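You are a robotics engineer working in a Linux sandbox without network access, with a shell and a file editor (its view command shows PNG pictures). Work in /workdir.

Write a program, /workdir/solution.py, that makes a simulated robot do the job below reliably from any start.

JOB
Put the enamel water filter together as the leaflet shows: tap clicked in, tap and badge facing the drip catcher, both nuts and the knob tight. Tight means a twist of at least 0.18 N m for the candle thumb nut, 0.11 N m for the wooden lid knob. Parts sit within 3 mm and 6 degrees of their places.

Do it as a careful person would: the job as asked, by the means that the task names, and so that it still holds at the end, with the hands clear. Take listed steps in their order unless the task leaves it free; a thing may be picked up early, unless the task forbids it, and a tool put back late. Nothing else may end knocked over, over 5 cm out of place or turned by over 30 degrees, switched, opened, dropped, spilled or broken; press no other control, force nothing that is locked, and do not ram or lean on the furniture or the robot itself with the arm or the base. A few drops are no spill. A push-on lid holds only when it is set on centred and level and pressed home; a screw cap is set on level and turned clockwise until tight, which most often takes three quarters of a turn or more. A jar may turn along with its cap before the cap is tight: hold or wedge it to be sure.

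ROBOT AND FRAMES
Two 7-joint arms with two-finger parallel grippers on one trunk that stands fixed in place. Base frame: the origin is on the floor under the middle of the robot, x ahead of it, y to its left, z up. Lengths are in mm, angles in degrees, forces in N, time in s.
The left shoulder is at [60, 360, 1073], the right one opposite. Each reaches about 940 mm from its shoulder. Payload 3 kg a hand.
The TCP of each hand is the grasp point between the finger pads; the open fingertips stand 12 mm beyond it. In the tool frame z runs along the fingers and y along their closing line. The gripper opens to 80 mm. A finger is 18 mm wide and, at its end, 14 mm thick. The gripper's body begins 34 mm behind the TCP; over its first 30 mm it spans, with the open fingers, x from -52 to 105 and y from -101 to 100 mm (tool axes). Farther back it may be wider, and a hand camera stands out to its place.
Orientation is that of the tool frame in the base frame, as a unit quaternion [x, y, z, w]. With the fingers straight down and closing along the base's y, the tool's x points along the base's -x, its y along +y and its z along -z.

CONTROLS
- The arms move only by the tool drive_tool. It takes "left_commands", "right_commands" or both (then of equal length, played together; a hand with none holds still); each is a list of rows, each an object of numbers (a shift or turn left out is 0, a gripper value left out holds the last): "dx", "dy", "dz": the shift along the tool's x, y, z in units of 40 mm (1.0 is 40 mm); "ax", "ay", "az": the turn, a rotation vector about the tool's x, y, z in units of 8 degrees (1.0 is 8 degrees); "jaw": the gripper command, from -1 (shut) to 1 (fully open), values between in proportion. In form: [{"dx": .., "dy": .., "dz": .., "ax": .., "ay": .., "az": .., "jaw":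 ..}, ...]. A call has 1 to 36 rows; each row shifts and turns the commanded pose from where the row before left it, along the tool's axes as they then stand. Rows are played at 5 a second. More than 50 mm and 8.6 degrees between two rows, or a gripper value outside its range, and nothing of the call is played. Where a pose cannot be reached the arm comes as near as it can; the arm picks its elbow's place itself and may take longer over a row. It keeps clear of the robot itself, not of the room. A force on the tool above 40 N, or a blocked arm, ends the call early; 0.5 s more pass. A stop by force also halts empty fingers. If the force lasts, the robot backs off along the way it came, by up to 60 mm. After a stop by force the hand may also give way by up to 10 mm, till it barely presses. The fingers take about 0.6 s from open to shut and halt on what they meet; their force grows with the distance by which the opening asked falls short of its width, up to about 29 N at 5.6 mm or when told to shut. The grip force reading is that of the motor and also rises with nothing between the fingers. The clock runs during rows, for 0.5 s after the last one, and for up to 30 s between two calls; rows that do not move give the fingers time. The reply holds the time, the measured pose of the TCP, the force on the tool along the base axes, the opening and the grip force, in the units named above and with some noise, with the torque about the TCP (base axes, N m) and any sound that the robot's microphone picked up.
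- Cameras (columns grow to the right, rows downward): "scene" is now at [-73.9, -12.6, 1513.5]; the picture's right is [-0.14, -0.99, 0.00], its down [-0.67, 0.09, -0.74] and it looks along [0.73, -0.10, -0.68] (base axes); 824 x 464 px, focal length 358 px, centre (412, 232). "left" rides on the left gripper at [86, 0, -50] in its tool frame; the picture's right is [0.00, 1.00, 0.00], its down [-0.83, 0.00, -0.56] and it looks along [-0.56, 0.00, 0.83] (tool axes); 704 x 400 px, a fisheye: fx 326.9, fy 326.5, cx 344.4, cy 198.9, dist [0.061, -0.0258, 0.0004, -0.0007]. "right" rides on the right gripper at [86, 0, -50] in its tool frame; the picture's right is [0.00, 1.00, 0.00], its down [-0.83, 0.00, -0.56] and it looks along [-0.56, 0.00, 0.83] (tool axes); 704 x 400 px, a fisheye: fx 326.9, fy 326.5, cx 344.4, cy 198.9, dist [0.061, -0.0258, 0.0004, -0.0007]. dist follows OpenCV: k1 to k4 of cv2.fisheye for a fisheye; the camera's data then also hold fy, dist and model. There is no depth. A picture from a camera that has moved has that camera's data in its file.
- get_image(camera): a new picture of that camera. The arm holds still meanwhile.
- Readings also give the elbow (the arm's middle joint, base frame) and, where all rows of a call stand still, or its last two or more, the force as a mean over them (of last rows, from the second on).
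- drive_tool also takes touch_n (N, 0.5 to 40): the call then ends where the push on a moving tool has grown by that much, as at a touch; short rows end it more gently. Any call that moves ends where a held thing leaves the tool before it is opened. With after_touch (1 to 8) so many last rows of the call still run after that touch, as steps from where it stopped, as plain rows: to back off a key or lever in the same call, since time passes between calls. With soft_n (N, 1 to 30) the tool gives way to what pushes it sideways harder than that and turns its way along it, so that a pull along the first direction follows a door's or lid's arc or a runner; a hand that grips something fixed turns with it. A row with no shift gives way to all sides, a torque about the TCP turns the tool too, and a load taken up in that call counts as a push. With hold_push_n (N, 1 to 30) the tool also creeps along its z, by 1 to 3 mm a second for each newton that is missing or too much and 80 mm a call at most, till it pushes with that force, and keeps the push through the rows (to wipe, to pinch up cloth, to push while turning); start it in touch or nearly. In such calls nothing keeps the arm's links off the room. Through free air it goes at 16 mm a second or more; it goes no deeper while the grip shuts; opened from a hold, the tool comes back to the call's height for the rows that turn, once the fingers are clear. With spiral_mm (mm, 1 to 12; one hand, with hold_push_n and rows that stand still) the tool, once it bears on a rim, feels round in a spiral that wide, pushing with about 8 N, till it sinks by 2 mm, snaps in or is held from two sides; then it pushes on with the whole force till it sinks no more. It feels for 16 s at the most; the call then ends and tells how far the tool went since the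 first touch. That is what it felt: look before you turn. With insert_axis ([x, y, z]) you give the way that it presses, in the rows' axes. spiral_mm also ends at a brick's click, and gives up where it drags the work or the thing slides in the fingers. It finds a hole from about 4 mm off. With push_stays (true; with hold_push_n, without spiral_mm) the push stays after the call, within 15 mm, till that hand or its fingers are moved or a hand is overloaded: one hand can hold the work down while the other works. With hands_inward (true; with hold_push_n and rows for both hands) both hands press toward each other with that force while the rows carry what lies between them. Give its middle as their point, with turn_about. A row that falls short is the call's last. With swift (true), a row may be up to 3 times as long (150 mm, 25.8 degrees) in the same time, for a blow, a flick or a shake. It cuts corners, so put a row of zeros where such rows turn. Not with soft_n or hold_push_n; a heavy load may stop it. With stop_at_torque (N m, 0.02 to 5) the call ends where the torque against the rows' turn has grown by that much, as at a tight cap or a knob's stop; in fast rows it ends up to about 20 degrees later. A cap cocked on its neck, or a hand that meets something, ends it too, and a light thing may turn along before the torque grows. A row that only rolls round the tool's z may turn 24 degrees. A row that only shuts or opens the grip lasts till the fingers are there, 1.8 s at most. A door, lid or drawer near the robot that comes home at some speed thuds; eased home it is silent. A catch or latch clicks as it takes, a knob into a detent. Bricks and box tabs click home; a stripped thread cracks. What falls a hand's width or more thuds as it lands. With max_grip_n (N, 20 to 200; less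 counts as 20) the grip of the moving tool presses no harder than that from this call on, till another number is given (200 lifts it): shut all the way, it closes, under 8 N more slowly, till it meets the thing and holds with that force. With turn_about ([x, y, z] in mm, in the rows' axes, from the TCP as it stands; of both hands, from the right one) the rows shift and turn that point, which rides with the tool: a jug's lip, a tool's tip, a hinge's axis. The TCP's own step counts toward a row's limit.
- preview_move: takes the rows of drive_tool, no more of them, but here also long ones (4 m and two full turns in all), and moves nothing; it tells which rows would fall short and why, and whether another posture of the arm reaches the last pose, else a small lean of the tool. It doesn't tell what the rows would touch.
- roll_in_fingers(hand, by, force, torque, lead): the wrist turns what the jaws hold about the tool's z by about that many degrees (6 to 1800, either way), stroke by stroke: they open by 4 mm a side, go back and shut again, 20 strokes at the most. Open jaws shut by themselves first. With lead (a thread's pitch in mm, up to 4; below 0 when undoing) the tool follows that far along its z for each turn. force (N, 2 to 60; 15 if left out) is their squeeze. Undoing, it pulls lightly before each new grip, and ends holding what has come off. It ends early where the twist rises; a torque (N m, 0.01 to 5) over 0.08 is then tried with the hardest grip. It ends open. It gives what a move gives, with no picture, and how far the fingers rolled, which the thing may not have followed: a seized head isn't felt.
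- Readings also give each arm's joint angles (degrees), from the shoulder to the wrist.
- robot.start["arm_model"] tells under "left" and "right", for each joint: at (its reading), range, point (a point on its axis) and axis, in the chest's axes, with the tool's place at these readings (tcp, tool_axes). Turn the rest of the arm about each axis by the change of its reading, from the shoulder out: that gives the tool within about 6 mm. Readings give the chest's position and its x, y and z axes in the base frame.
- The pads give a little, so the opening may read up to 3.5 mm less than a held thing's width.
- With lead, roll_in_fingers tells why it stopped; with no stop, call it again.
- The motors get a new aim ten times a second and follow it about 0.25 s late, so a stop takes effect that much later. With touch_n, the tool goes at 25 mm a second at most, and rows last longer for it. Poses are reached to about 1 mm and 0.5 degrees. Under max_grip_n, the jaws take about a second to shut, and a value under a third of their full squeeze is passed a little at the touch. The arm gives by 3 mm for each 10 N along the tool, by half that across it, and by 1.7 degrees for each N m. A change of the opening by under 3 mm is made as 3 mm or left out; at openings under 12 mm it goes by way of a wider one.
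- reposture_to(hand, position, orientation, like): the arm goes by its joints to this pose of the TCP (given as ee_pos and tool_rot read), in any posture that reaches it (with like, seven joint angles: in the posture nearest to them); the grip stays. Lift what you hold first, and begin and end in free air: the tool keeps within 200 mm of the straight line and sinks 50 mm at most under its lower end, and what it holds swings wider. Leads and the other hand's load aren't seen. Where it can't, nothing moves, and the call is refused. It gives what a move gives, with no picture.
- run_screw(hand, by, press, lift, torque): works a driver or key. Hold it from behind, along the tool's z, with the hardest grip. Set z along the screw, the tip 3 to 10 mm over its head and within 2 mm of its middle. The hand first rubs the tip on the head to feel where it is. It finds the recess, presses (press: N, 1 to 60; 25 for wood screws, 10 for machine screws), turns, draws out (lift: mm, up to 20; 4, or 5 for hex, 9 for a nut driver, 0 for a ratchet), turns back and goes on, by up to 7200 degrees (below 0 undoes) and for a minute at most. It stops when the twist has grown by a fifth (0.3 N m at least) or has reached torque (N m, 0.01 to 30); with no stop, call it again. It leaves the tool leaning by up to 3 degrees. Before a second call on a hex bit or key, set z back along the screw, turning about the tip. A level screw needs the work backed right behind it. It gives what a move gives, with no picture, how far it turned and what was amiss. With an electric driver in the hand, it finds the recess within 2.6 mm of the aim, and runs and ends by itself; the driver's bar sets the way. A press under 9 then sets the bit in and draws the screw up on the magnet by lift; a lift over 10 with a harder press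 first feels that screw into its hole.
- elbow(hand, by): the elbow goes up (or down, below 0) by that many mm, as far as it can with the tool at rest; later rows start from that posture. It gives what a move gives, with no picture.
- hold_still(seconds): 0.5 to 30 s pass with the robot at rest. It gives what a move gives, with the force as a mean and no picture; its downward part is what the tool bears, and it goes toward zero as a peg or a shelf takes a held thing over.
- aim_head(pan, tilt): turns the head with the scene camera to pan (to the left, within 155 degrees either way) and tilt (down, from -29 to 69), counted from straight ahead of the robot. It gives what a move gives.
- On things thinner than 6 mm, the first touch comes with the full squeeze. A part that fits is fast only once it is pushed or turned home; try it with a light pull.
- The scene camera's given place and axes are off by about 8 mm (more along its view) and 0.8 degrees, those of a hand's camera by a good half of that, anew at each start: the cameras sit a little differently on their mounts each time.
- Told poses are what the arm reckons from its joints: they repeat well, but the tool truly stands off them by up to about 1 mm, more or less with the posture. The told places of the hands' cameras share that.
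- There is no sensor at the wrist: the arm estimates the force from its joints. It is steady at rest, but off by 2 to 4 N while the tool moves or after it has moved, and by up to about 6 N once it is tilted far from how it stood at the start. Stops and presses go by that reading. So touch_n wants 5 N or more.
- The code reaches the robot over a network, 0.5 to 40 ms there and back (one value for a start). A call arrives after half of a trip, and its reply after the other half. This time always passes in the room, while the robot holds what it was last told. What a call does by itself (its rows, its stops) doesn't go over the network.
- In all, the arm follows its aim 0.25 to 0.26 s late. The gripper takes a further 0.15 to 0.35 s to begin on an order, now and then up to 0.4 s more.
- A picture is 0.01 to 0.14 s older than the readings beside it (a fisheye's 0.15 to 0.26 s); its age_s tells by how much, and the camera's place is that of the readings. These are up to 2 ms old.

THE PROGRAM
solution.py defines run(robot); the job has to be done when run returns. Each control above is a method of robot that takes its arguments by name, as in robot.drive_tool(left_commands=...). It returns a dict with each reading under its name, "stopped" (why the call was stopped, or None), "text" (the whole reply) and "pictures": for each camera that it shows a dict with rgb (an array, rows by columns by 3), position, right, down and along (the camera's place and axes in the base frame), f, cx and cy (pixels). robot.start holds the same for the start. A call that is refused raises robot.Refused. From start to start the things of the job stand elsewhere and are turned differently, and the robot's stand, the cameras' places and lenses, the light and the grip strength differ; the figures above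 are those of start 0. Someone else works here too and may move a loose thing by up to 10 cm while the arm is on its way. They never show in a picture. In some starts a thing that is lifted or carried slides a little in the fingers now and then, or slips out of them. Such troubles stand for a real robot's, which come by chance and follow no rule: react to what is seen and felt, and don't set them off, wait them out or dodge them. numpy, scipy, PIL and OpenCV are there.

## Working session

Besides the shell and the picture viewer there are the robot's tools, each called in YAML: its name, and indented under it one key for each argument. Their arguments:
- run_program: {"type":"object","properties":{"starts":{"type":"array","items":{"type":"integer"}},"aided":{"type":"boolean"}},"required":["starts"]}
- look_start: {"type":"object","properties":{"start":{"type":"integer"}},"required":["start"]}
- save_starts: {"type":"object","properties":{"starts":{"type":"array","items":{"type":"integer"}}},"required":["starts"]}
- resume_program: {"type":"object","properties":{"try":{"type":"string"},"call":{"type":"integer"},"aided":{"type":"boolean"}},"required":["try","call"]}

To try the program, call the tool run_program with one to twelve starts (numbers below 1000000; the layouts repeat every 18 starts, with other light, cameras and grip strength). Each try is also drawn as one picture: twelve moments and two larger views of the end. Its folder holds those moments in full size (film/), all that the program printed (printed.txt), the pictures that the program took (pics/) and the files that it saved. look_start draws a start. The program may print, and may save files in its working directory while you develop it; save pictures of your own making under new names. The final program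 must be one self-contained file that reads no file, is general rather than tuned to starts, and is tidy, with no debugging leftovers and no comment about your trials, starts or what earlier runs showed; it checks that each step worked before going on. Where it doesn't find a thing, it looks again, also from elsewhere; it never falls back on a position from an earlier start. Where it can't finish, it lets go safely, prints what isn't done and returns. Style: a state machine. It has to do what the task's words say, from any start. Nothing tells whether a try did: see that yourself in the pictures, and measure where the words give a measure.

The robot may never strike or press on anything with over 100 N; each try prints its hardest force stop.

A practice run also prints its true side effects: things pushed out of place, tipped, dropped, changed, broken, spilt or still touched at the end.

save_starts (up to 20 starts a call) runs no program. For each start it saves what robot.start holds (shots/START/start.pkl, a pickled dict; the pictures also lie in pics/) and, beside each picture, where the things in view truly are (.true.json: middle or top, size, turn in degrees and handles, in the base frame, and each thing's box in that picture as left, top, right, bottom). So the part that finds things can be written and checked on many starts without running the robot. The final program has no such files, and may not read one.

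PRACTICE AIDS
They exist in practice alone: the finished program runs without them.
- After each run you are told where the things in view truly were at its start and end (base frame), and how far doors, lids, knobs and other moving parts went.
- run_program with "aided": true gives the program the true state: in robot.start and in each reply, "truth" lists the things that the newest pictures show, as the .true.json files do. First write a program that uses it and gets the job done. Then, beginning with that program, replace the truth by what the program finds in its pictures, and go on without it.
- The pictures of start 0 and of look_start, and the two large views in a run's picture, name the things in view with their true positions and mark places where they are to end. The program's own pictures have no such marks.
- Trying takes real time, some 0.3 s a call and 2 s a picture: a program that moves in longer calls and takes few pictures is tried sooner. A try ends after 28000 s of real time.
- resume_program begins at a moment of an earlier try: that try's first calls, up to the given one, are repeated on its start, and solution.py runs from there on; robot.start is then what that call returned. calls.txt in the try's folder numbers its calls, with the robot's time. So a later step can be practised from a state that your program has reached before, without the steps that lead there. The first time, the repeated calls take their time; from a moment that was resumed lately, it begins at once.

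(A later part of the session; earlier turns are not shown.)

View /workdir/pics/o.png

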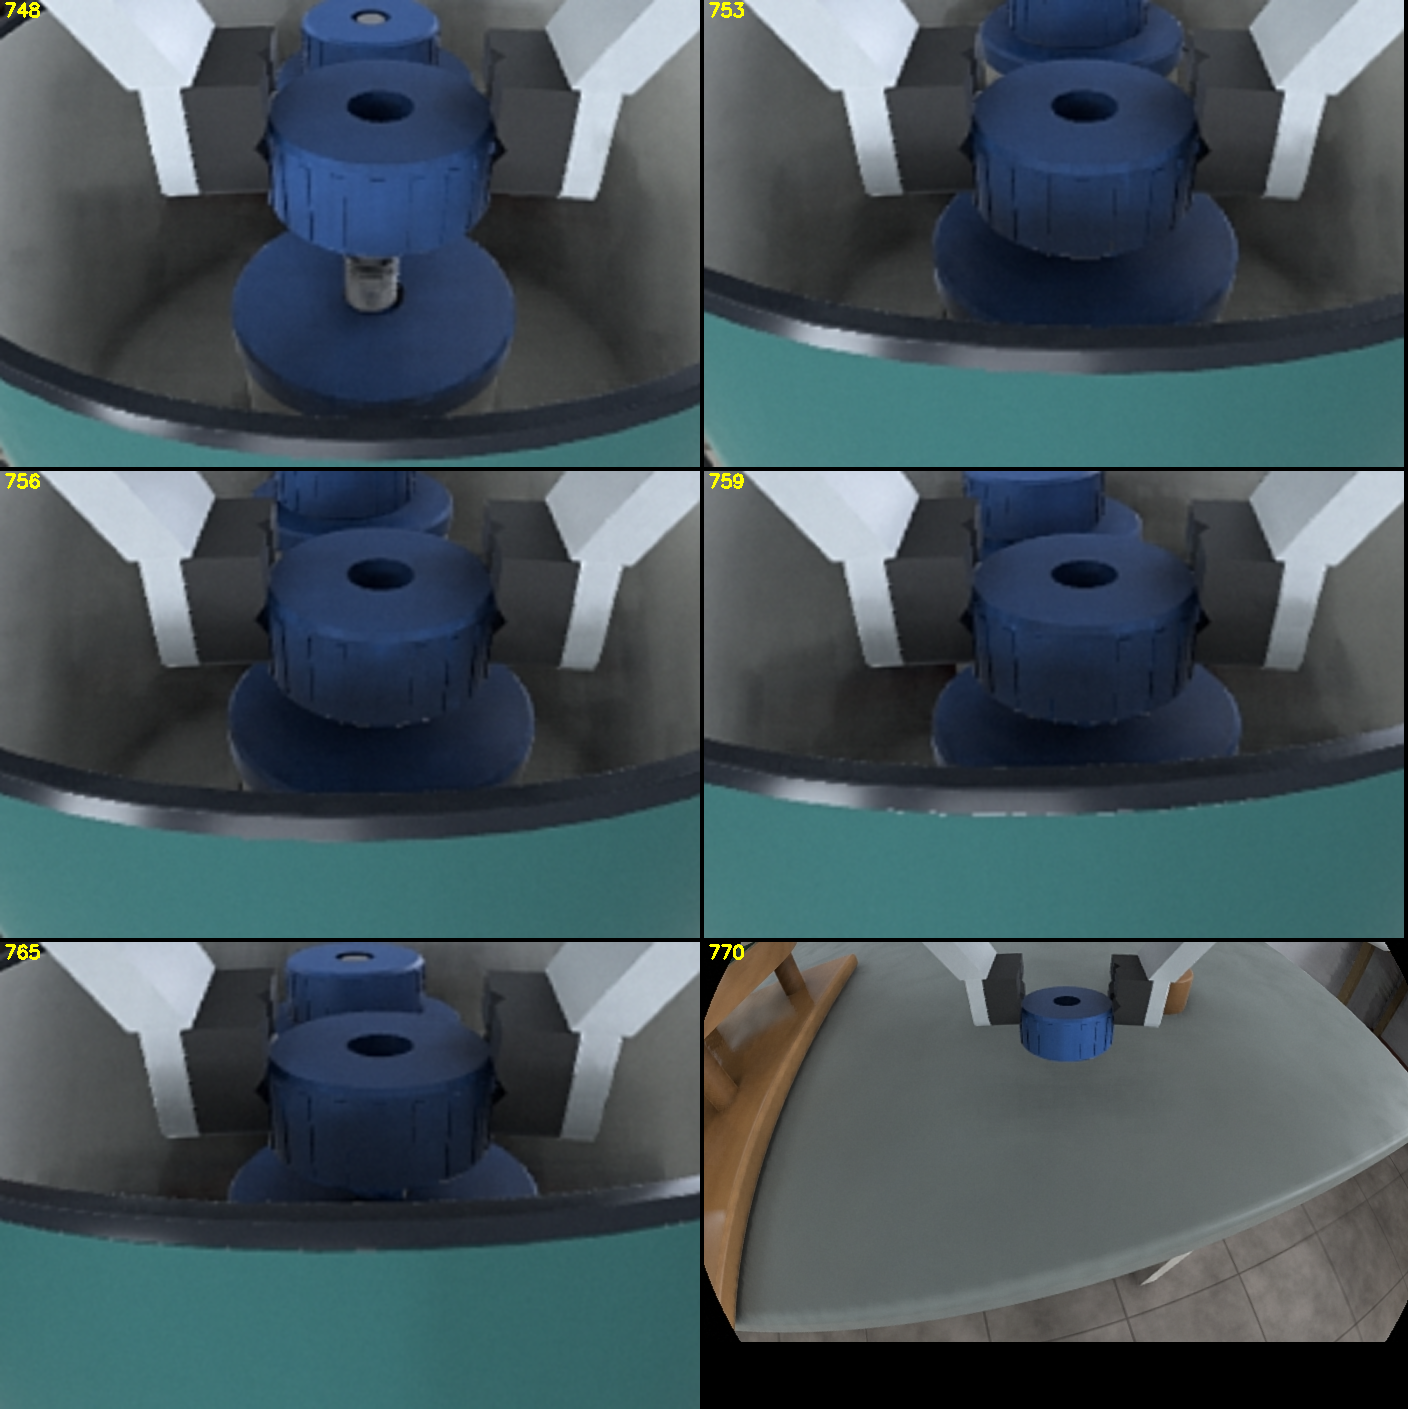

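```bash
cd /workdir; wc -l src/*.py; cat src/h_job.py
```

```text
  102 src/a_geom.py
  317 src/b_view.py
  282 src/c_parts.py
  232 src/d_find.py
  167 src/e_arm.py
  170 src/f_plan.py
  301 src/g_work.py
  431 src/h_job.py
 2002 total


# ---------------------------------------------------------------- the job

# A thread ends at top in its base's frame and takes its part travel mm above the part's place.
# The fingers hold the part at grip over its foot. It counts as tight after two twists (N m) above firm
# or one above sure; both lie above the twist that is asked for by more than the reading's noise.
Thread = collections.namedtuple("Thread", "top travel grip firm sure")
THREADS = {NUT: Thread(84.0, 7.4, 18.5, 0.22, 0.29), KNOB: Thread(51.0, 3.7, 19.0, 0.17, 0.23)}
PITCH, LONG_STROKE, SHORT_STROKE, LAST_STROKE = 1.25, 280.0, 13.0, 9.0
TIPPED = Pose([-25, 0, 0], turn(Y, -8)) @ Pose([25, 0, 0])


class Job(Worker):
    """The state machine: each state does a piece of its step, checks it and gives the next state."""

    def __init__(self, robot):
        super().__init__(robot)
        self.troubles = (Setback, robot.Refused)
        self.target, self.tight, self.turned = None, set(), collections.Counter()

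    def run(self):
        state, visits, setbacks = self.take_stock, collections.Counter(), collections.Counter()
        while state:
            name = state.__name__
            visits[name] += 1
            try:
                state = state()
            except self.troubles as trouble:
                print(f"{name}: {trouble}")
                setbacks[name] += 1
                state = self.recover
            if setbacks[name] > 4 or visits[name] > 30:
                state = self.give_up()

    def take_stock(self):
        """Finds the loose parts. One that is hidden now but was seen before is sought from close by in its turn."""
        for shift in ([0, 0, 0], [-40, -70, 30], [30, 60, -20]):
            if not self.scene.take_stock(self.survey(shift)):
                break
        unseen = [part.kind.name for part in self.scene.parts if not part.pose]
        if unseen:
            raise Setback("cannot find the " + ", ".join(unseen))
        if self.scene.tank.placed:
            self.measure_filter()
        return self.place_stand

    def place_stand(self):
        """Draws the stand, by the inside of its frame, to where both hands reach over it."""
        stand, catcher = self.scene.stand, self.scene.catcher
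        there = self.target and stand.pose.distance_to(self.target) < 12
        if catcher.placed or (there and self.planner.can_take(catcher)):
            return self.place_catcher
        target = self.target = self.planner.stand_target()
        if stand.pose.distance_to(target) < 6:
            return self.place_catcher
        blocking = self.planner.in_way(target)
        if blocking:
            if not any(self.relay(part, target) for part in blocking if part.kind not in (TAP, REST)):
                raise Setback("there is no room for the stand")
            return self.place_stand
        plan = self.planner.transfer(stand, [(0, target)], TABLE + HOVER)
        if not plan:
            raise Setback("no hand reaches the stand")
        if self.reach_for(stand, plan):
            arm = plan.arm
            arm.jaws(80)
            if not 60 < arm.opening < 74:
                raise Setback("the fingers are not in the stand's frame")
            drawn = arm.move(target @ plan.grip, speed=SLOW)
            stand.pose = Pose.level(at_height((arm.pose @ plan.grip.inverse()).p, TABLE), target.yaw)
            arm.jaws(STAND.gape)
            arm.way_out = arm.aim.shifted(Z * 90)
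            if not drawn:
                raise Setback("the stand has caught on something")
            self.back_off(arm)
            self.locate(stand, arm)
        return self.place_stand

    def confirm(self, part, view, within=3.0):
        """Checks in a picture that a part sits in its place; if not, it counts as loose again."""
        scene = self.scene
        if part.base is scene.stand:
            scene.follow(scene.stand, [view])
        found = scene.sight_on_base(part, [view])
        if not found.good:
            part.set(part.pose, False)
            raise Setback(f"the {part.kind.name} does not show in its place")
        off = found.pose.p - part.goal.p
        sits = bool(flat(off) < within and abs(off[2]) < 3.5 and found.pose.tilt < ASKEW)
        part.set(Pose.level(found.pose.p - Z * off[2], found.pose.yaw) if sits else found.pose, sits)
        return sits

    def put(self, arm, part, place, near):
        """Aligns the load from near mm above its place and lowers it there."""
        for nudge in (0 * Z, *heading(np.array([180, 0, 270, 90, 45, 225, 135, 315])) * 1.6):
            target = self.align(arm, part.base, place, near).shifted(nudge)
            arm.settle(target.shifted(Z * near))
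            if self.lower(arm, target, 5 if place.p[2] < part.place.p[2] + 7.5 else 0) < 3.5:
                return
            self.go(arm, target.shifted(Z * near), speed=CREEP)
        raise Setback(f"the {part.kind.name} does not go down into its place")

    def set_on(self, part, places, hover, near, grips=None):
        """Carries a part over its base, sets it down in one of the places and lets go of it.

        The check that follows also tells about a part that has left the fingers early.
        """
        arm, place = self.bring(part, places, hover, grips)
        with contextlib.suppress(Slip):
            self.put(arm, part, place, near - place.p[2])
        self.let_go(arm, part, part.goal @ Pose.level(0 * Z, place.yaw), True)
        arm.way_out = arm.aim.shifted(Z * max(hover - place.p[2], 45))
        self.back_off(arm)

    def place_catcher(self):
        """Sets the catcher into the frame, near edge first, which keeps the hand off the seat."""
        catcher = self.scene.catcher
        if catcher.placed:
            return self.place_tank
        places = [(0, catcher.place @ TIPPED @ Pose.level(0 * Z, yaw)) for yaw in (0, 180)]
        self.set_on(catcher, places, 50, 34)
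        self.confirm(catcher, self.view_filter(self.scene.stand, 130, 70))
        return self.place_catcher

    def facing(self, pot):
        """By how many degrees the pot's mark is turned away from the catcher."""
        return wrap(pot.pose.yaw - self.scene.stand.pose.yaw)

    def place_pot(self, pot, wanted, within):
        """Sets a pot on its base or turns it there; tells whether it already sat as wanted."""
        if pot.placed and abs(self.facing(pot) - wanted) < 2.5:
            return True
        base = pot.base
        aim = self.scene.stand.pose.yaw + wanted - base.pose.yaw
        places = [(0 if miss == 0 else 8 + abs(miss) / 30, pot.place @ Pose.level(0 * Z, aim + miss))
                  for miss in (0, 30, -30, 60, -60, 90, -90, 135, -135, 180)]
        hover = base.kind.height + 14
        sighted = [grip for grip in pot.kind.grips if grip(CAMERA_ON_TOOL)[2] > POT_HEIGHT]
        self.set_on(pot, places, hover, hover - 3, sighted)
        views = [self.view_filter(pot, yaw=yaw * self.busy.sign) for yaw in (-25, 15)]
        if self.confirm(pot, views[-1], within) and not self.scene.find_yaw(pot, views):
            print(f"the mark of the {pot.kind.name} is not on the near side")
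        return False

    def place_tank(self):
        if self.scene.tap.placed or self.place_pot(self.scene.tank, 1.0, 2.5):
            return self.fit_tap
        return self.place_tank

    def hold_tank(self, helper, arm, pose):
        """Takes the tank by its far rim, clear of the other arm at that pose."""
        tank, theirs = self.scene.tank, arm.body(pose, arm.opening)

        def apart(grip):
            ours = helper.body(tank.pose @ grip, TANK.gape)
            gaps = np.linalg.norm(ours[:, None, :3] - theirs[:, :3], axis=-1) - ours[:, 3:] - theirs[:, 3]
            return gaps.min() > 25

        grips = [grip for grip in TANK.grips if 10 < helper.sign * azimuth(grip.p) < 50 and apart(grip)]
        plan = self.planner.transfer(tank, [(0, tank.pose)], tank.pose.p[2], grips, [helper])
        if not plan or not self.reach_for(tank, plan):
            raise Setback("the second hand cannot hold the tank")
        helper.jaws(0)
        if not helper.grips(TANK):
            raise Setback("the fingers did not close on the tank")

    def aim_tap(self, arm):
        """Looks at the socket past the held tap; gives the tool's pose with the tap in it."""
        scene = self.scene
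        tank, screens = scene.tank.pose, scene.screens(scene.tank)
        for shift in ([-5, 50, 45], [-5, -50, 45], [-20, 30, 20]):
            self.go(arm, arm.way_out, arm.way_out.shifted(np.multiply(shift, [1, arm.sign, 1])), speed=SLOW)
            view = self.look(arm)
            socket = max((fit(TANK.mark, tank.shifted(Y * y), [view], (0.5, 2, 2, 0, 0, 0), (10, 5, 3, 2), screens)
                          for y in (0, -5, 5)), key=lambda found: found.merit)
            if socket.hits >= 15 and socket.support > 0.45:
                return socket.pose @ scene.tap.place @ arm.hold.inverse()
        raise Setback("the tap's socket is not where it was seen last")

    def push_home(self, arm, target, along):
        """Pushes in small steps till the tap snaps in, then eases off; tells whether it has.

        A touch far short of the target is one on the socket's face, and is not pushed on.
        """
        arm.settle(target.shifted(-along * 22))
        arm.rest()
        free, arm.sounds = arm.force @ along, ""
        arm.move(target.shifted(along * 4), speed=FEEL, touch_n=8)
        for _ in range(20):
            force = free - arm.force @ along
            if "snap" in arm.sounds or force > (26 if (target.p - arm.pose.p) @ along < 9 else 10):
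                break
            arm.move(arm.aim.shifted(along * 1.2), speed=FEEL)
        for _ in range(20):
            if free - arm.force @ along < 5:
                break
            arm.move(arm.aim.shifted(-along * 1.0), speed=FEEL)
        return "snap" in arm.sounds

    def fit_tap(self):
        scene = self.scene
        tap, tank = scene.tap, scene.tank
        if tap.placed:
            return self.place_chamber
        arm, _ = self.bring(tap, [(0, tap.place.shifted(-X * 36))], 0)
        helper, along = self.other(arm), tank.pose.R[:, 0]
        self.hold_tank(helper, arm, tap.goal @ arm.hold.inverse())
        for nudge in ([0, 0, 0], [0, 0, 3], [0, 0, -3], [0, 0, 6], [0, 3, 0], [0, -3, 0], [0, 0, 9]):
            target = self.aim_tap(arm).shifted(nudge)
            self.go(arm, target.shifted(-along * 36), speed=SLOW)
            if self.push_home(arm, target, along):
                break
        else:
            raise Setback("the tap does not click in")
        self.let_go(arm, tap, tap.goal, True)
        arm.way_out = arm.aim @ Pose(-Z * 70)
        self.back_off(arm)
        helper.jaws(TANK.gape)
        self.back_off(helper)
        if "pop" in arm.sounds:
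            raise Setback("the tap has come out again")
        view = self.view_filter(tank, arm=arm)
        self.confirm(tank, view, 4)
        if view.share(WOOD, tap.pose([[x, 0, 44] for x in range(-14, 5)])) > 0.5:
            tap.set(Pose.level(at_height(tap.pose.p, TABLE)), False)
            raise Setback("the tap does not show in its socket")
        return self.place_tank

    def place_chamber(self):
        if self.scene.seals[0].placed or self.place_pot(self.scene.chamber, 1.5, 3.5):
            return self.place_seals
        return self.place_chamber

    def thread_on(self, part, heights):
        """Lets a part down a rod of the chamber to one of these heights; gives a view of the result."""
        places = [((z - heights[0]) / 4, pose) for z in heights for pose in spins(Pose(at_height(part.place.p, z)))]
        self.set_on(part, places, POT_HEIGHT + 12, ROD_TOP + 7)
        return self.view_filter(part.base, 20, 60)

    def place_seals(self):
        for seal in self.scene.seals:
            if not seal.placed:
                view = self.thread_on(seal, (83, 91))
                if view.share(RED, seal.pose(10 * heading(np.arange(0, 360, 10)) + Z * SEAL.height)) < 0.45:
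                    seal.set(seal.pose, False)
                    raise Setback("the candle seal is not round its rod")
        return self.place_candles

    def place_candles(self):
        for candle in self.scene.candles:
            if not candle.placed and not self.confirm(candle, self.thread_on(candle, (24, 32)), 4):
                raise Setback("the filter candle is not down on its seal")
        return self.fit_nuts

    def engage(self, arm, part, place):
        """Brings a nut or knob down to where its thread takes."""
        near = THREADS[part.kind].top + 7 - place.p[2]
        for _ in range(3):
            target = self.align(arm, part.base, place, near)
            arm.settle(target.shifted(Z * near))
            self.lower(arm, target, 3)
            for search in ({}, {"spiral_mm": 4}):
                arm.press([{}] * 5, 8, **search)
                if self.check_hold(arm, self.look(arm)) and part.pose.p[2] < part.base.pose(place.p)[2] + 3:
                    return
            self.go(arm, target.shifted(Z * near), speed=CREEP)
        raise Setback(f"the {part.kind.name} does not find its thread")

    def stroke(self, arm, part, degrees, push):
        """Turns a part clockwise, pushing down so that what lies below does not turn along.

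        Gives the twist that it held against at the end, which is what goes when the fingers open.
        """
        kind, thread = part.kind, THREADS[part.kind]
        rise = max(thread.travel - PITCH * self.turned[part] / 360, 0)
        point = at_height(part.pose.p, part.goal.p[2] + rise + thread.grip)
        roll = arm.roll(arm.pose)
        if roll - degrees < -LONG_STROKE / 2:
            roll = max(degrees - LONG_STROKE / 2, 100)
        grip = hand(point, arm.mid_yaw(point) + roll)
        self.go(arm, grip)
        arm.settle(grip)
        arm.jaws(0)
        if not arm.grips(kind):
            part.set(part.pose, self.turned[part] > 0)
            raise Setback(f"the fingers did not close on the {kind.name}")
        count = int(max(degrees / 20, 4))
        rows = [{}] * 4 + [{"az": degrees / count / 8}] * count + [{}] * 4
        arm.press(rows, push, **({"stop_at_torque": 0.4} if degrees > SHORT_STROKE else {}))
        self.turned[part] += roll - arm.roll(arm.pose)
        held = arm.torque[2]
        arm.jaws(kind.width + 10)
        twist = held - arm.torque[2]
        arm.move(arm.pose)
        return twist

    def screw_down(self, arm, part):
        """Runs a part down its thread in long strokes, then tightens it in short ones.

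        The twist comes and goes as the fingers slip over the ribs, so every high reading counts.
        Once the part bears, the push eases, which leaves the fingers more friction for the twist.
        """
        thread = THREADS[part.kind]
        run = (thread.travel - 0.3) / PITCH * 360
        for _ in range(12):
            free = run - self.turned[part]
            if free < 2 * SHORT_STROKE or self.stroke(arm, part, min(free, LONG_STROKE), 6) > thread.firm:
                break
        twist = bearing = proof = 0
        for _ in range(70):
            degrees = LAST_STROKE if twist > 0.12 else SHORT_STROKE
            twist = self.stroke(arm, part, degrees, float(np.clip(17 - bearing, 6, 13)))
            bearing += twist > 0.12 or bearing > 1
            proof += int(twist > thread.firm) + int(twist > thread.sure)
            if proof >= 2:
                return
        raise Setback(f"the {part.kind.name} does not get tight")

    def screw_on(self, part, hover):
        """Carries a nut or knob over its thread, at hover mm above its base's origin, and screws it tight."""
        kind, arm = part.kind, self.busy
        if part.placed:
            arm = min(self.arms, key=lambda each: each.strain(hand(part.pose.p, each.mid_yaw(part.pose.p))))
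            arm.jaws(kind.width + 10)
            self.travel(arm, hand(part.pose.p + Z * 55, arm.mid_yaw(part.pose.p)))
            self.locate(part.base, arm)
            arm.way_out = arm.aim
        else:
            places = [(0, pose) for pose in spins(part.place.shifted(Z * THREADS[kind].travel))]
            arm, place = self.bring(part, places, hover, [grip for grip in kind.grips if grip.R[2, 2] < -0.999])
            with contextlib.suppress(Slip):
                self.engage(arm, part, place)
            self.let_go(arm, part, Pose(at_height(part.pose.p, part.goal.p[2])), True)
            arm.move(arm.pose)
        self.screw_down(arm, part)
        arm.way_out = arm.aim.shifted(Z * 45)
        self.back_off(arm)
        self.tight.add(part)

    def fit_nuts(self):
        for nut in self.scene.nuts:
            if nut not in self.tight:
                self.measure_filter()
                self.screw_on(nut, CANDLE.height + 34)
        return self.square_up

    def turn_back(self, pot, handle):
        """Turns a pot in its seat, by its own rim or by the tap, till it is centred and faces the catcher."""
        off, axis = at_height(self.scene.tank.goal.p - pot.pose.p, 0), Pose(pot.pose.p)
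        step = np.r_[off, -self.facing(pot) * Z]
        plan = self.planner.transfer(handle, [(0, handle.pose.nudged(step, axis))], handle.pose.p[2] + HOVER)
        if not plan:
            raise Setback(f"no hand can turn the {pot.kind.name}")
        if self.reach_for(handle, plan):
            arm = plan.arm
            arm.jaws(0)
            if arm.grips(handle.kind):
                way = [arm.aim.nudged(share * step, axis) for share in (0, 0.25, 0.5, 0.75, 1)]
                self.go(arm, *[pose.shifted(Z * 1.5 * (handle is pot)) for pose in way], way[-1], speed=CREEP)
                arm.settle(way[-1])
                pot.pose = pot.pose.nudged(step, axis)
            arm.jaws(handle.kind.gape)
            arm.way_out = arm.aim.shifted(Z * HOVER)
            self.back_off(arm)

    def square_up(self):
        """Checks by the tap and the badge that no pot has turned along, and turns back one that has."""
        scene = self.scene
        tank, chamber = scene.tank, scene.chamber
        for tries_left in (4, 3, 2, 1, 0):
            if not self.measure_filter():
                raise Setback("the tap and the badge do not show")
            askew = abs(self.facing(chamber)) > 2.5 or (flat(chamber.pose.p - tank.goal.p) > 2.2 and tries_left > 2)
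            if tries_left and abs(self.facing(tank)) > 3.2:
                self.turn_back(tank, scene.tap)
            elif tries_left and askew and not scene.lid.placed:
                self.turn_back(chamber, chamber)
            else:
                return self.finish if scene.knob in self.tight else self.place_lid

    def place_lid(self):
        lid = self.scene.lid
        if lid.placed:
            return self.fit_knob
        self.set_on(lid, [(0, pose) for pose in spins(lid.place)], POT_HEIGHT + 14, POT_HEIGHT + 11)
        self.confirm(lid, self.view_filter(lid, 60, 35), 3.5)
        return self.place_lid

    def fit_knob(self):
        self.screw_on(self.scene.knob, LID.height + 10)
        return self.square_up

    def finish(self):
        for arm in self.arms:
            self.park(arm)
        askew = [pot.kind.name for pot in (self.scene.tank, self.scene.chamber) if abs(self.facing(pot)) > 6]
        print(f"Not done: the {askew[0]} is askew." if askew else "The water filter is put together.")

    def clear_hands(self):
        """Gets both hands out of the work and puts down what they hold."""
        for arm in sorted(self.arms, key=lambda arm: not arm.load):
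            if arm.way_out:
                if not arm.load:
                    arm.jaws(STAND.gape if arm.opening > 60 else arm.opening + 20)
                arm.aim = arm.pose
                self.back_off(arm)
        for arm in self.arms:
            if arm.load:
                self.discard(arm)

    def recover(self):
        self.clear_hands()
        return self.take_stock

    def give_up(self):
        with contextlib.suppress(*self.troubles):
            self.clear_hands()
        for arm in self.arms:
            with contextlib.suppress(*self.troubles):
                if arm.load:
                    self.leave(arm)
                self.park(arm)
        screwed = (NUT, KNOB)
        left = [part.kind.name for part in self.scene.parts
                if part.base and not (part in self.tight if part.kind in screwed else part.placed)]
        print("Not done: " + ", ".join(left))


def run(robot):
    Job(robot).run()
```

```bash
cd /workdir; cat src/g_work.py
```

```text
# ---------------------------------------------------------------- handling

SURVEY = (((580, 500, 1090), 0), ((700, 480, 980), -70), ((700, 120, 980), 70), ((600, 200, 1090), 0))


class Worker:
    """Looks, fetches and sets down; raises Setback where something does not work out."""

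    def __init__(self, robot):
        self.arms = [Arm(robot, "left"), Arm(robot, "right")]
        self.scene = Scene()
        self.planner = Planner(self.scene, self.arms)
        self.busy = None

    def other(self, arm):
        return self.arms[arm is self.arms[0]]

    def go(self, arm, *targets, **options):
        arrived = arm.move(*targets, **options)
        self.check_load(arm)
        if not arrived:
            raise Setback(f"the {arm.side} hand stopped on its way: {arm.stopped or 'it fell short'}")

    def check_load(self, arm):
        part = arm.load
        if part:
            part.pose = arm.pose @ arm.hold
            if not arm.grips(part.kind):
                part.land()
                arm.load = None
                raise Slip(f"the {part.kind.name} is no longer in the fingers")

    def travel(self, arm, target):
        """Takes the hand to a pose round whatever is in the way; an idle other hand parks first."""
        other = self.other(arm)
        if target is not arm.home and not other.load and not other.way_out:
            self.park(other)
        way = self.planner.route(arm, target)
        if not way:
            raise Setback(f"there is no free way for the {arm.side} hand")
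        arm.way_out = None
        for stage in (way[:-1], way[-1:]) if dives(way) else (way,):
            self.go(arm, *stage, speed=CARRY if arm.load else FAST)
            arm.aim, self.busy = arm.pose, arm
            if stage[-1] is not target or not arm.load:
                arm.unwind()

    def park(self, arm):
        if arm.aim.distance_to(arm.home) > 20:
            self.travel(arm, arm.home)

    def look(self, arm):
        view = arm.look()
        self.check_load(arm)
        self.scene.notice(view, *(each.load for each in self.arms))
        return view

    def survey(self, shift):
        """Pictures of the whole table by both hands, from poses moved by shift."""
        views = []
        for arm in self.arms:
            arm.jaws(80)
            for (x, y, z), yaw in SURVEY:
                pose = hand(np.array([x, y * arm.sign, z]) + shift, yaw * arm.sign)
                if self.planner.effort(arm, pose, 0, 80, ()) < 3:
                    self.travel(arm, pose)
                    views.append(arm.look())
            if not self.scene.known():
                views[-1].balance()
        return views

    def view_filter(self, top, back=110.0, rise=90.0, arm=None, yaw=0.0, leans=(0, 10, 20)):
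        """A picture of the filter from in front of its top part and above it."""
        arm, stand = arm or self.busy, self.scene.stand.pose
        point = at_height(stand(SEAT) - back * heading(stand.yaw + yaw), top.pose.p[2] + top.kind.height + rise)
        poses = [pinch(point, stand.yaw + yaw, lean) for lean in leans]
        self.travel(arm, min(poses, key=lambda pose: round(arm.strain(pose), 0)))
        return self.look(arm)

    def measure_filter(self):
        """Measures how the stand and the pots on it sit and face; tells whether all of that showed."""
        scene = self.scene
        tank, chamber = scene.tank, scene.chamber
        top = max((part for part in scene.parts if part.placed), key=lambda part: part.pose.p[2] + part.kind.height)
        marks = [(tank, scene.tap, TAP.mark) if scene.tap.placed else (tank, tank, TANK.mark)]
        if chamber.placed:
            marks.append((chamber, chamber, BADGE))
        upper = marks[-1][0]
        self.busy.jaws(80)
        above = self.view_filter(top, 110, 60)
        for yaw in (0, 20, -20):
            front = self.view_filter(upper, 192, 16, yaw=yaw, leans=[20])
            shown = scene.follow(scene.stand, [above, front])
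            if not scene.lid.placed:
                scene.follow(upper, [above, front])
            for pot, part, shape in marks:
                shown &= scene.follow_turn(pot, part, shape, [front])
            if shown:
                return True
        return False

    def locate(self, part, arm):
        """Measures a part from where the hand is, else from higher up."""
        for _ in range(3):
            views = [self.look(arm)]
            if self.scene.follow(part, views) or (not part.placed and self.scene.search(part, views, 130)):
                return
            self.travel(arm, arm.aim.shifted(Z * 70))
        raise Setback(f"the {part.kind.name} is not where it was seen last")

    def reach_for(self, part, plan):
        """Brings the open fingers to the plan's grip; tells whether the part has stayed for it."""
        arm, planned = plan.arm, part.pose
        arm.jaws(part.kind.gape)
        self.travel(arm, (planned @ plan.grip).shifted(Z * HOVER))
        self.locate(part, arm)
        if part.pose.distance_to(planned) > 10 or part.pose.angle_to(planned) > 8:
            return False
        grip = part.pose @ plan.grip
        arm.way_out = grip.shifted(Z * HOVER)
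        self.go(arm, arm.way_out, speed=SLOW)
        down = arm.move(grip, speed=CREEP, touch_n=10) or arm.pose.p[2] < grip.p[2] + 3
        if down and part.on_table and part.kind is not TAP:
            found = self.scene.sight(part, [self.look(arm)], part.kind.held)
            if found.good and (found.support > 0.85 or found.pose.distance_to(part.pose) < 3):
                part.pose = Pose.level(at_height(found.pose.p, TABLE), found.pose.yaw)
            down = grip.distance_to(part.pose @ plan.grip) < 6
        if down:
            arm.settle(part.pose @ plan.grip)
        else:
            self.back_off(arm)
        return down

    def lift(self, part, plan):
        """Shuts the fingers on a part and lifts it; a pot that slides far down in them is set back."""
        arm, origin, placed = plan.arm, part.pose, part.placed
        arm.jaws(0)
        if not arm.grips(part.kind):
            arm.jaws(part.kind.gape)
            raise Setback(f"the fingers did not close on the {part.kind.name}")
        if part.on_table:
            part.source = origin
        part.set(origin, False)
        hold, down = arm.pose.inverse() @ origin, arm.aim
        arm.hold = arm.first_hold = hold.shifted(-Y * hold(plan.grip.p)[1])
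        arm.load = part
        self.go(arm, down.shifted(Z * 35), speed=SLOW)
        if part.kind not in POTS:
            return True
        if self.check_hold(arm, self.look(arm)) and np.linalg.norm(arm.hold(plan.grip.p)) < 10:
            return True
        print(f"the {part.kind.name} has slid in the fingers and is taken anew")
        self.lower(arm, down, 0)
        self.let_go(arm, part, origin, placed)
        self.back_off(arm)
        return False

    def fetch(self, part, choose):
        """Picks the part up by the Plan that choose() gives, and gives that plan; None without one."""
        for _ in range(5):
            plan = choose()
            if not plan:
                return None
            if self.reach_for(part, plan) and self.lift(part, plan):
                return plan
        raise Setback(f"the fingers got no hold of the {part.kind.name}")

    def check_hold(self, arm, view):
        """Measures how the load sits in the fingers, slid or not; tells whether it showed there."""
        part = arm.load
        frame, screens = hand(arm.pose.p, hand_angles(arm.pose)[0]), self.scene.screens(part)
        slides = {}
        for slide in range(0, 28 if part.kind in POTS else 12, 4):
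            if slide < 12 or not any(found.good for found in slides):
                start = (arm.pose @ arm.first_hold).shifted(-Z * slide)
                for reaches in ((14, 7, 3, 2), (5, 3, 2)):
                    slides[fit(part.kind.held, start, [view], part.kind.play, reaches, screens, frame)] = slide
        found = max(slides, key=lambda each: each.merit - slides[each] / 4)
        if found.support > 0.5 and found.hits >= 12:
            arm.hold, part.pose = arm.pose.inverse() @ found.pose, found.pose
        return found.support > 0.35 or found.expected < 30

    def align(self, arm, base, place, height):
        """Brings the load to height over its place on base, by what one picture shows of both.

        Gives the tool's pose with the load in that place.
        """
        for _ in range(4):
            view = self.look(arm)
            if not self.check_hold(arm, view):
                raise Setback(f"the {arm.load.kind.name} has shifted in the fingers")
            spread = (3, 3, 1.5, 0, 0, 2 if base.kind in (STAND, CHAMBER) else 0)
            found = self.scene.sight(base, [view], base.kind.seat, spread)
            if found.expected >= 40 and found.support < 0.3:
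                raise Setback(f"the {base.kind.name} is not where it was seen last")
            target = (found.pose if found.good else base.pose) @ place @ arm.hold.inverse()
            if found.good:
                base.pose = Pose(at_height(found.pose.p, base.pose.p[2]), found.pose.R)
            above = target.shifted(Z * height)
            if flat(above.p - arm.pose.p) < 0.6 and abs(above.p[2] - arm.pose.p[2]) < 3:
                break
            arm.settle(above)
        return target

    def lower(self, arm, target, beyond):
        """Feels its way down; gives how far above the target the hand has stopped."""
        arm.move(target.shifted(-Z * beyond), speed=FEEL, touch_n=9)
        self.check_load(arm)
        return arm.pose.p[2] - target.p[2]

    def let_go(self, arm, part, pose, placed):
        part.set(pose, placed)
        arm.load = None
        arm.jaws(max(part.kind.width + 12, 26))

    def back_off(self, arm):
        self.go(arm, arm.way_out, speed=SLOW)
        arm.way_out = None

    def put_on_table(self, arm, goal, anyhow=False):
        """Sets the load down at a goal; with anyhow, also where it meets something on the way down."""
        part, target = arm.load, goal @ arm.hold.inverse()
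        self.travel(arm, target.shifted(Z * 35))
        doubt = 12 if part.kind is TAP or self.check_hold(arm, self.look(arm)) else 22
        target = goal @ arm.hold.inverse()
        arm.way_out = target.shifted(Z * HOVER)
        free = arm.move(target.shifted(Z * (doubt + 7)), speed=CREEP, touch_n=10)
        if not (free and self.lower(arm, target, 5) < doubt or anyhow):
            raise Setback(f"the {part.kind.name} has met something on its way down")
        self.let_go(arm, part, goal, False)
        self.back_off(arm)
        self.locate(part, arm)

    def relay(self, part, target, useful=lambda pose: True):
        """Moves a part to a useful spot off the stand's way to target; tells whether there was a way."""
        def choose():
            goals = [(cost, pose) for cost, pose in self.planner.spots(part, target, self.arms) if useful(pose)]
            return self.planner.transfer(part, goals, TABLE + 35)

        plan = self.fetch(part, choose)
        if plan:
            self.put_on_table(plan.arm, plan.goal)
        return bool(plan)

    def bring(self, part, places, hover, grips=None):
        """Carries a part to hover mm over its base's origin, above one of the places (cost, pose).

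        A part that no hand can take there at once is first put where one can, or has a
        neighbour moved away. Gives the arm and the place.
        """
        base, scene, kind = part.base, self.scene, part.kind

        def choose(start=None):
            goals = [(cost, base.pose @ place) for cost, place in places]
            return self.planner.transfer(part, goals, base.pose.p[2] + hover, grips, start=start)

        @functools.cache
        def leads_on(x, y, yaw):
            return bool(choose(Pose.level([x, y, TABLE], yaw)))

        def useful(pose):
            return leads_on(*pose.p[:2], 0 if kind.round else round(pose.yaw) % 180)

        for _ in range(4):
            plan = self.fetch(part, choose)
            if plan:
                above = Pose(at_height(plan.goal.p, base.pose.p[2] + hover), plan.goal.R)
                self.travel(plan.arm, above @ plan.arm.hold.inverse())
                plan.arm.way_out = plan.arm.aim
                return plan.arm, base.pose.inverse() @ plan.goal
            if kind is TAP or not self.relay(part, scene.stand.pose, useful):
                others = scene.known(part, scene.stand, scene.tap, scene.rest)
                gaps = {each: each.gap(kind, part.pose) for each in others if not each.placed}
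                if not any(self.relay(each, scene.stand.pose, lambda pose: part.gap(each.kind, pose) > 100)
                           for each in sorted(gaps, key=gaps.get) if gaps[each] < 100):
                    break
        raise Setback(f"no hand can take the {kind.name} to its place")

    def leave(self, arm):
        """Lowers the load straight down till it bears on something, and lets go of it there."""
        part = arm.load
        arm.move(arm.aim.shifted(Z * (TABLE - 5 - part.pose.p[2])), speed=CREEP, touch_n=9)
        self.let_go(arm, part, arm.pose @ arm.hold, False)
        part.land()
        arm.way_out = arm.aim.shifted(Z * 45)
        self.back_off(arm)

    def discard(self, arm):
        """Puts what the hand holds back where it came from, else on a free spot, else straight down."""
        part, grip = arm.load, arm.hold.inverse()
        goals = [] if part.kind is TAP else self.planner.spots(part, self.scene.stand.pose, [arm])
        if all(other.gap(part.kind, part.source) > 3 for other in self.scene.known(part, self.scene.rest)):
            goals += [(0, pose) for pose in (spins(part.source) if part.kind.round else [part.source])]
        costs = [cost + self.planner.effort(arm, goal @ grip, HOVER, part.kind.gape, (part, self.scene.rest))
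                 for cost, goal in goals]
        if min(costs, default=np.inf) < np.inf:
            self.put_on_table(arm, goals[np.argmin(costs)][1], True)
        else:
            self.leave(arm)
```

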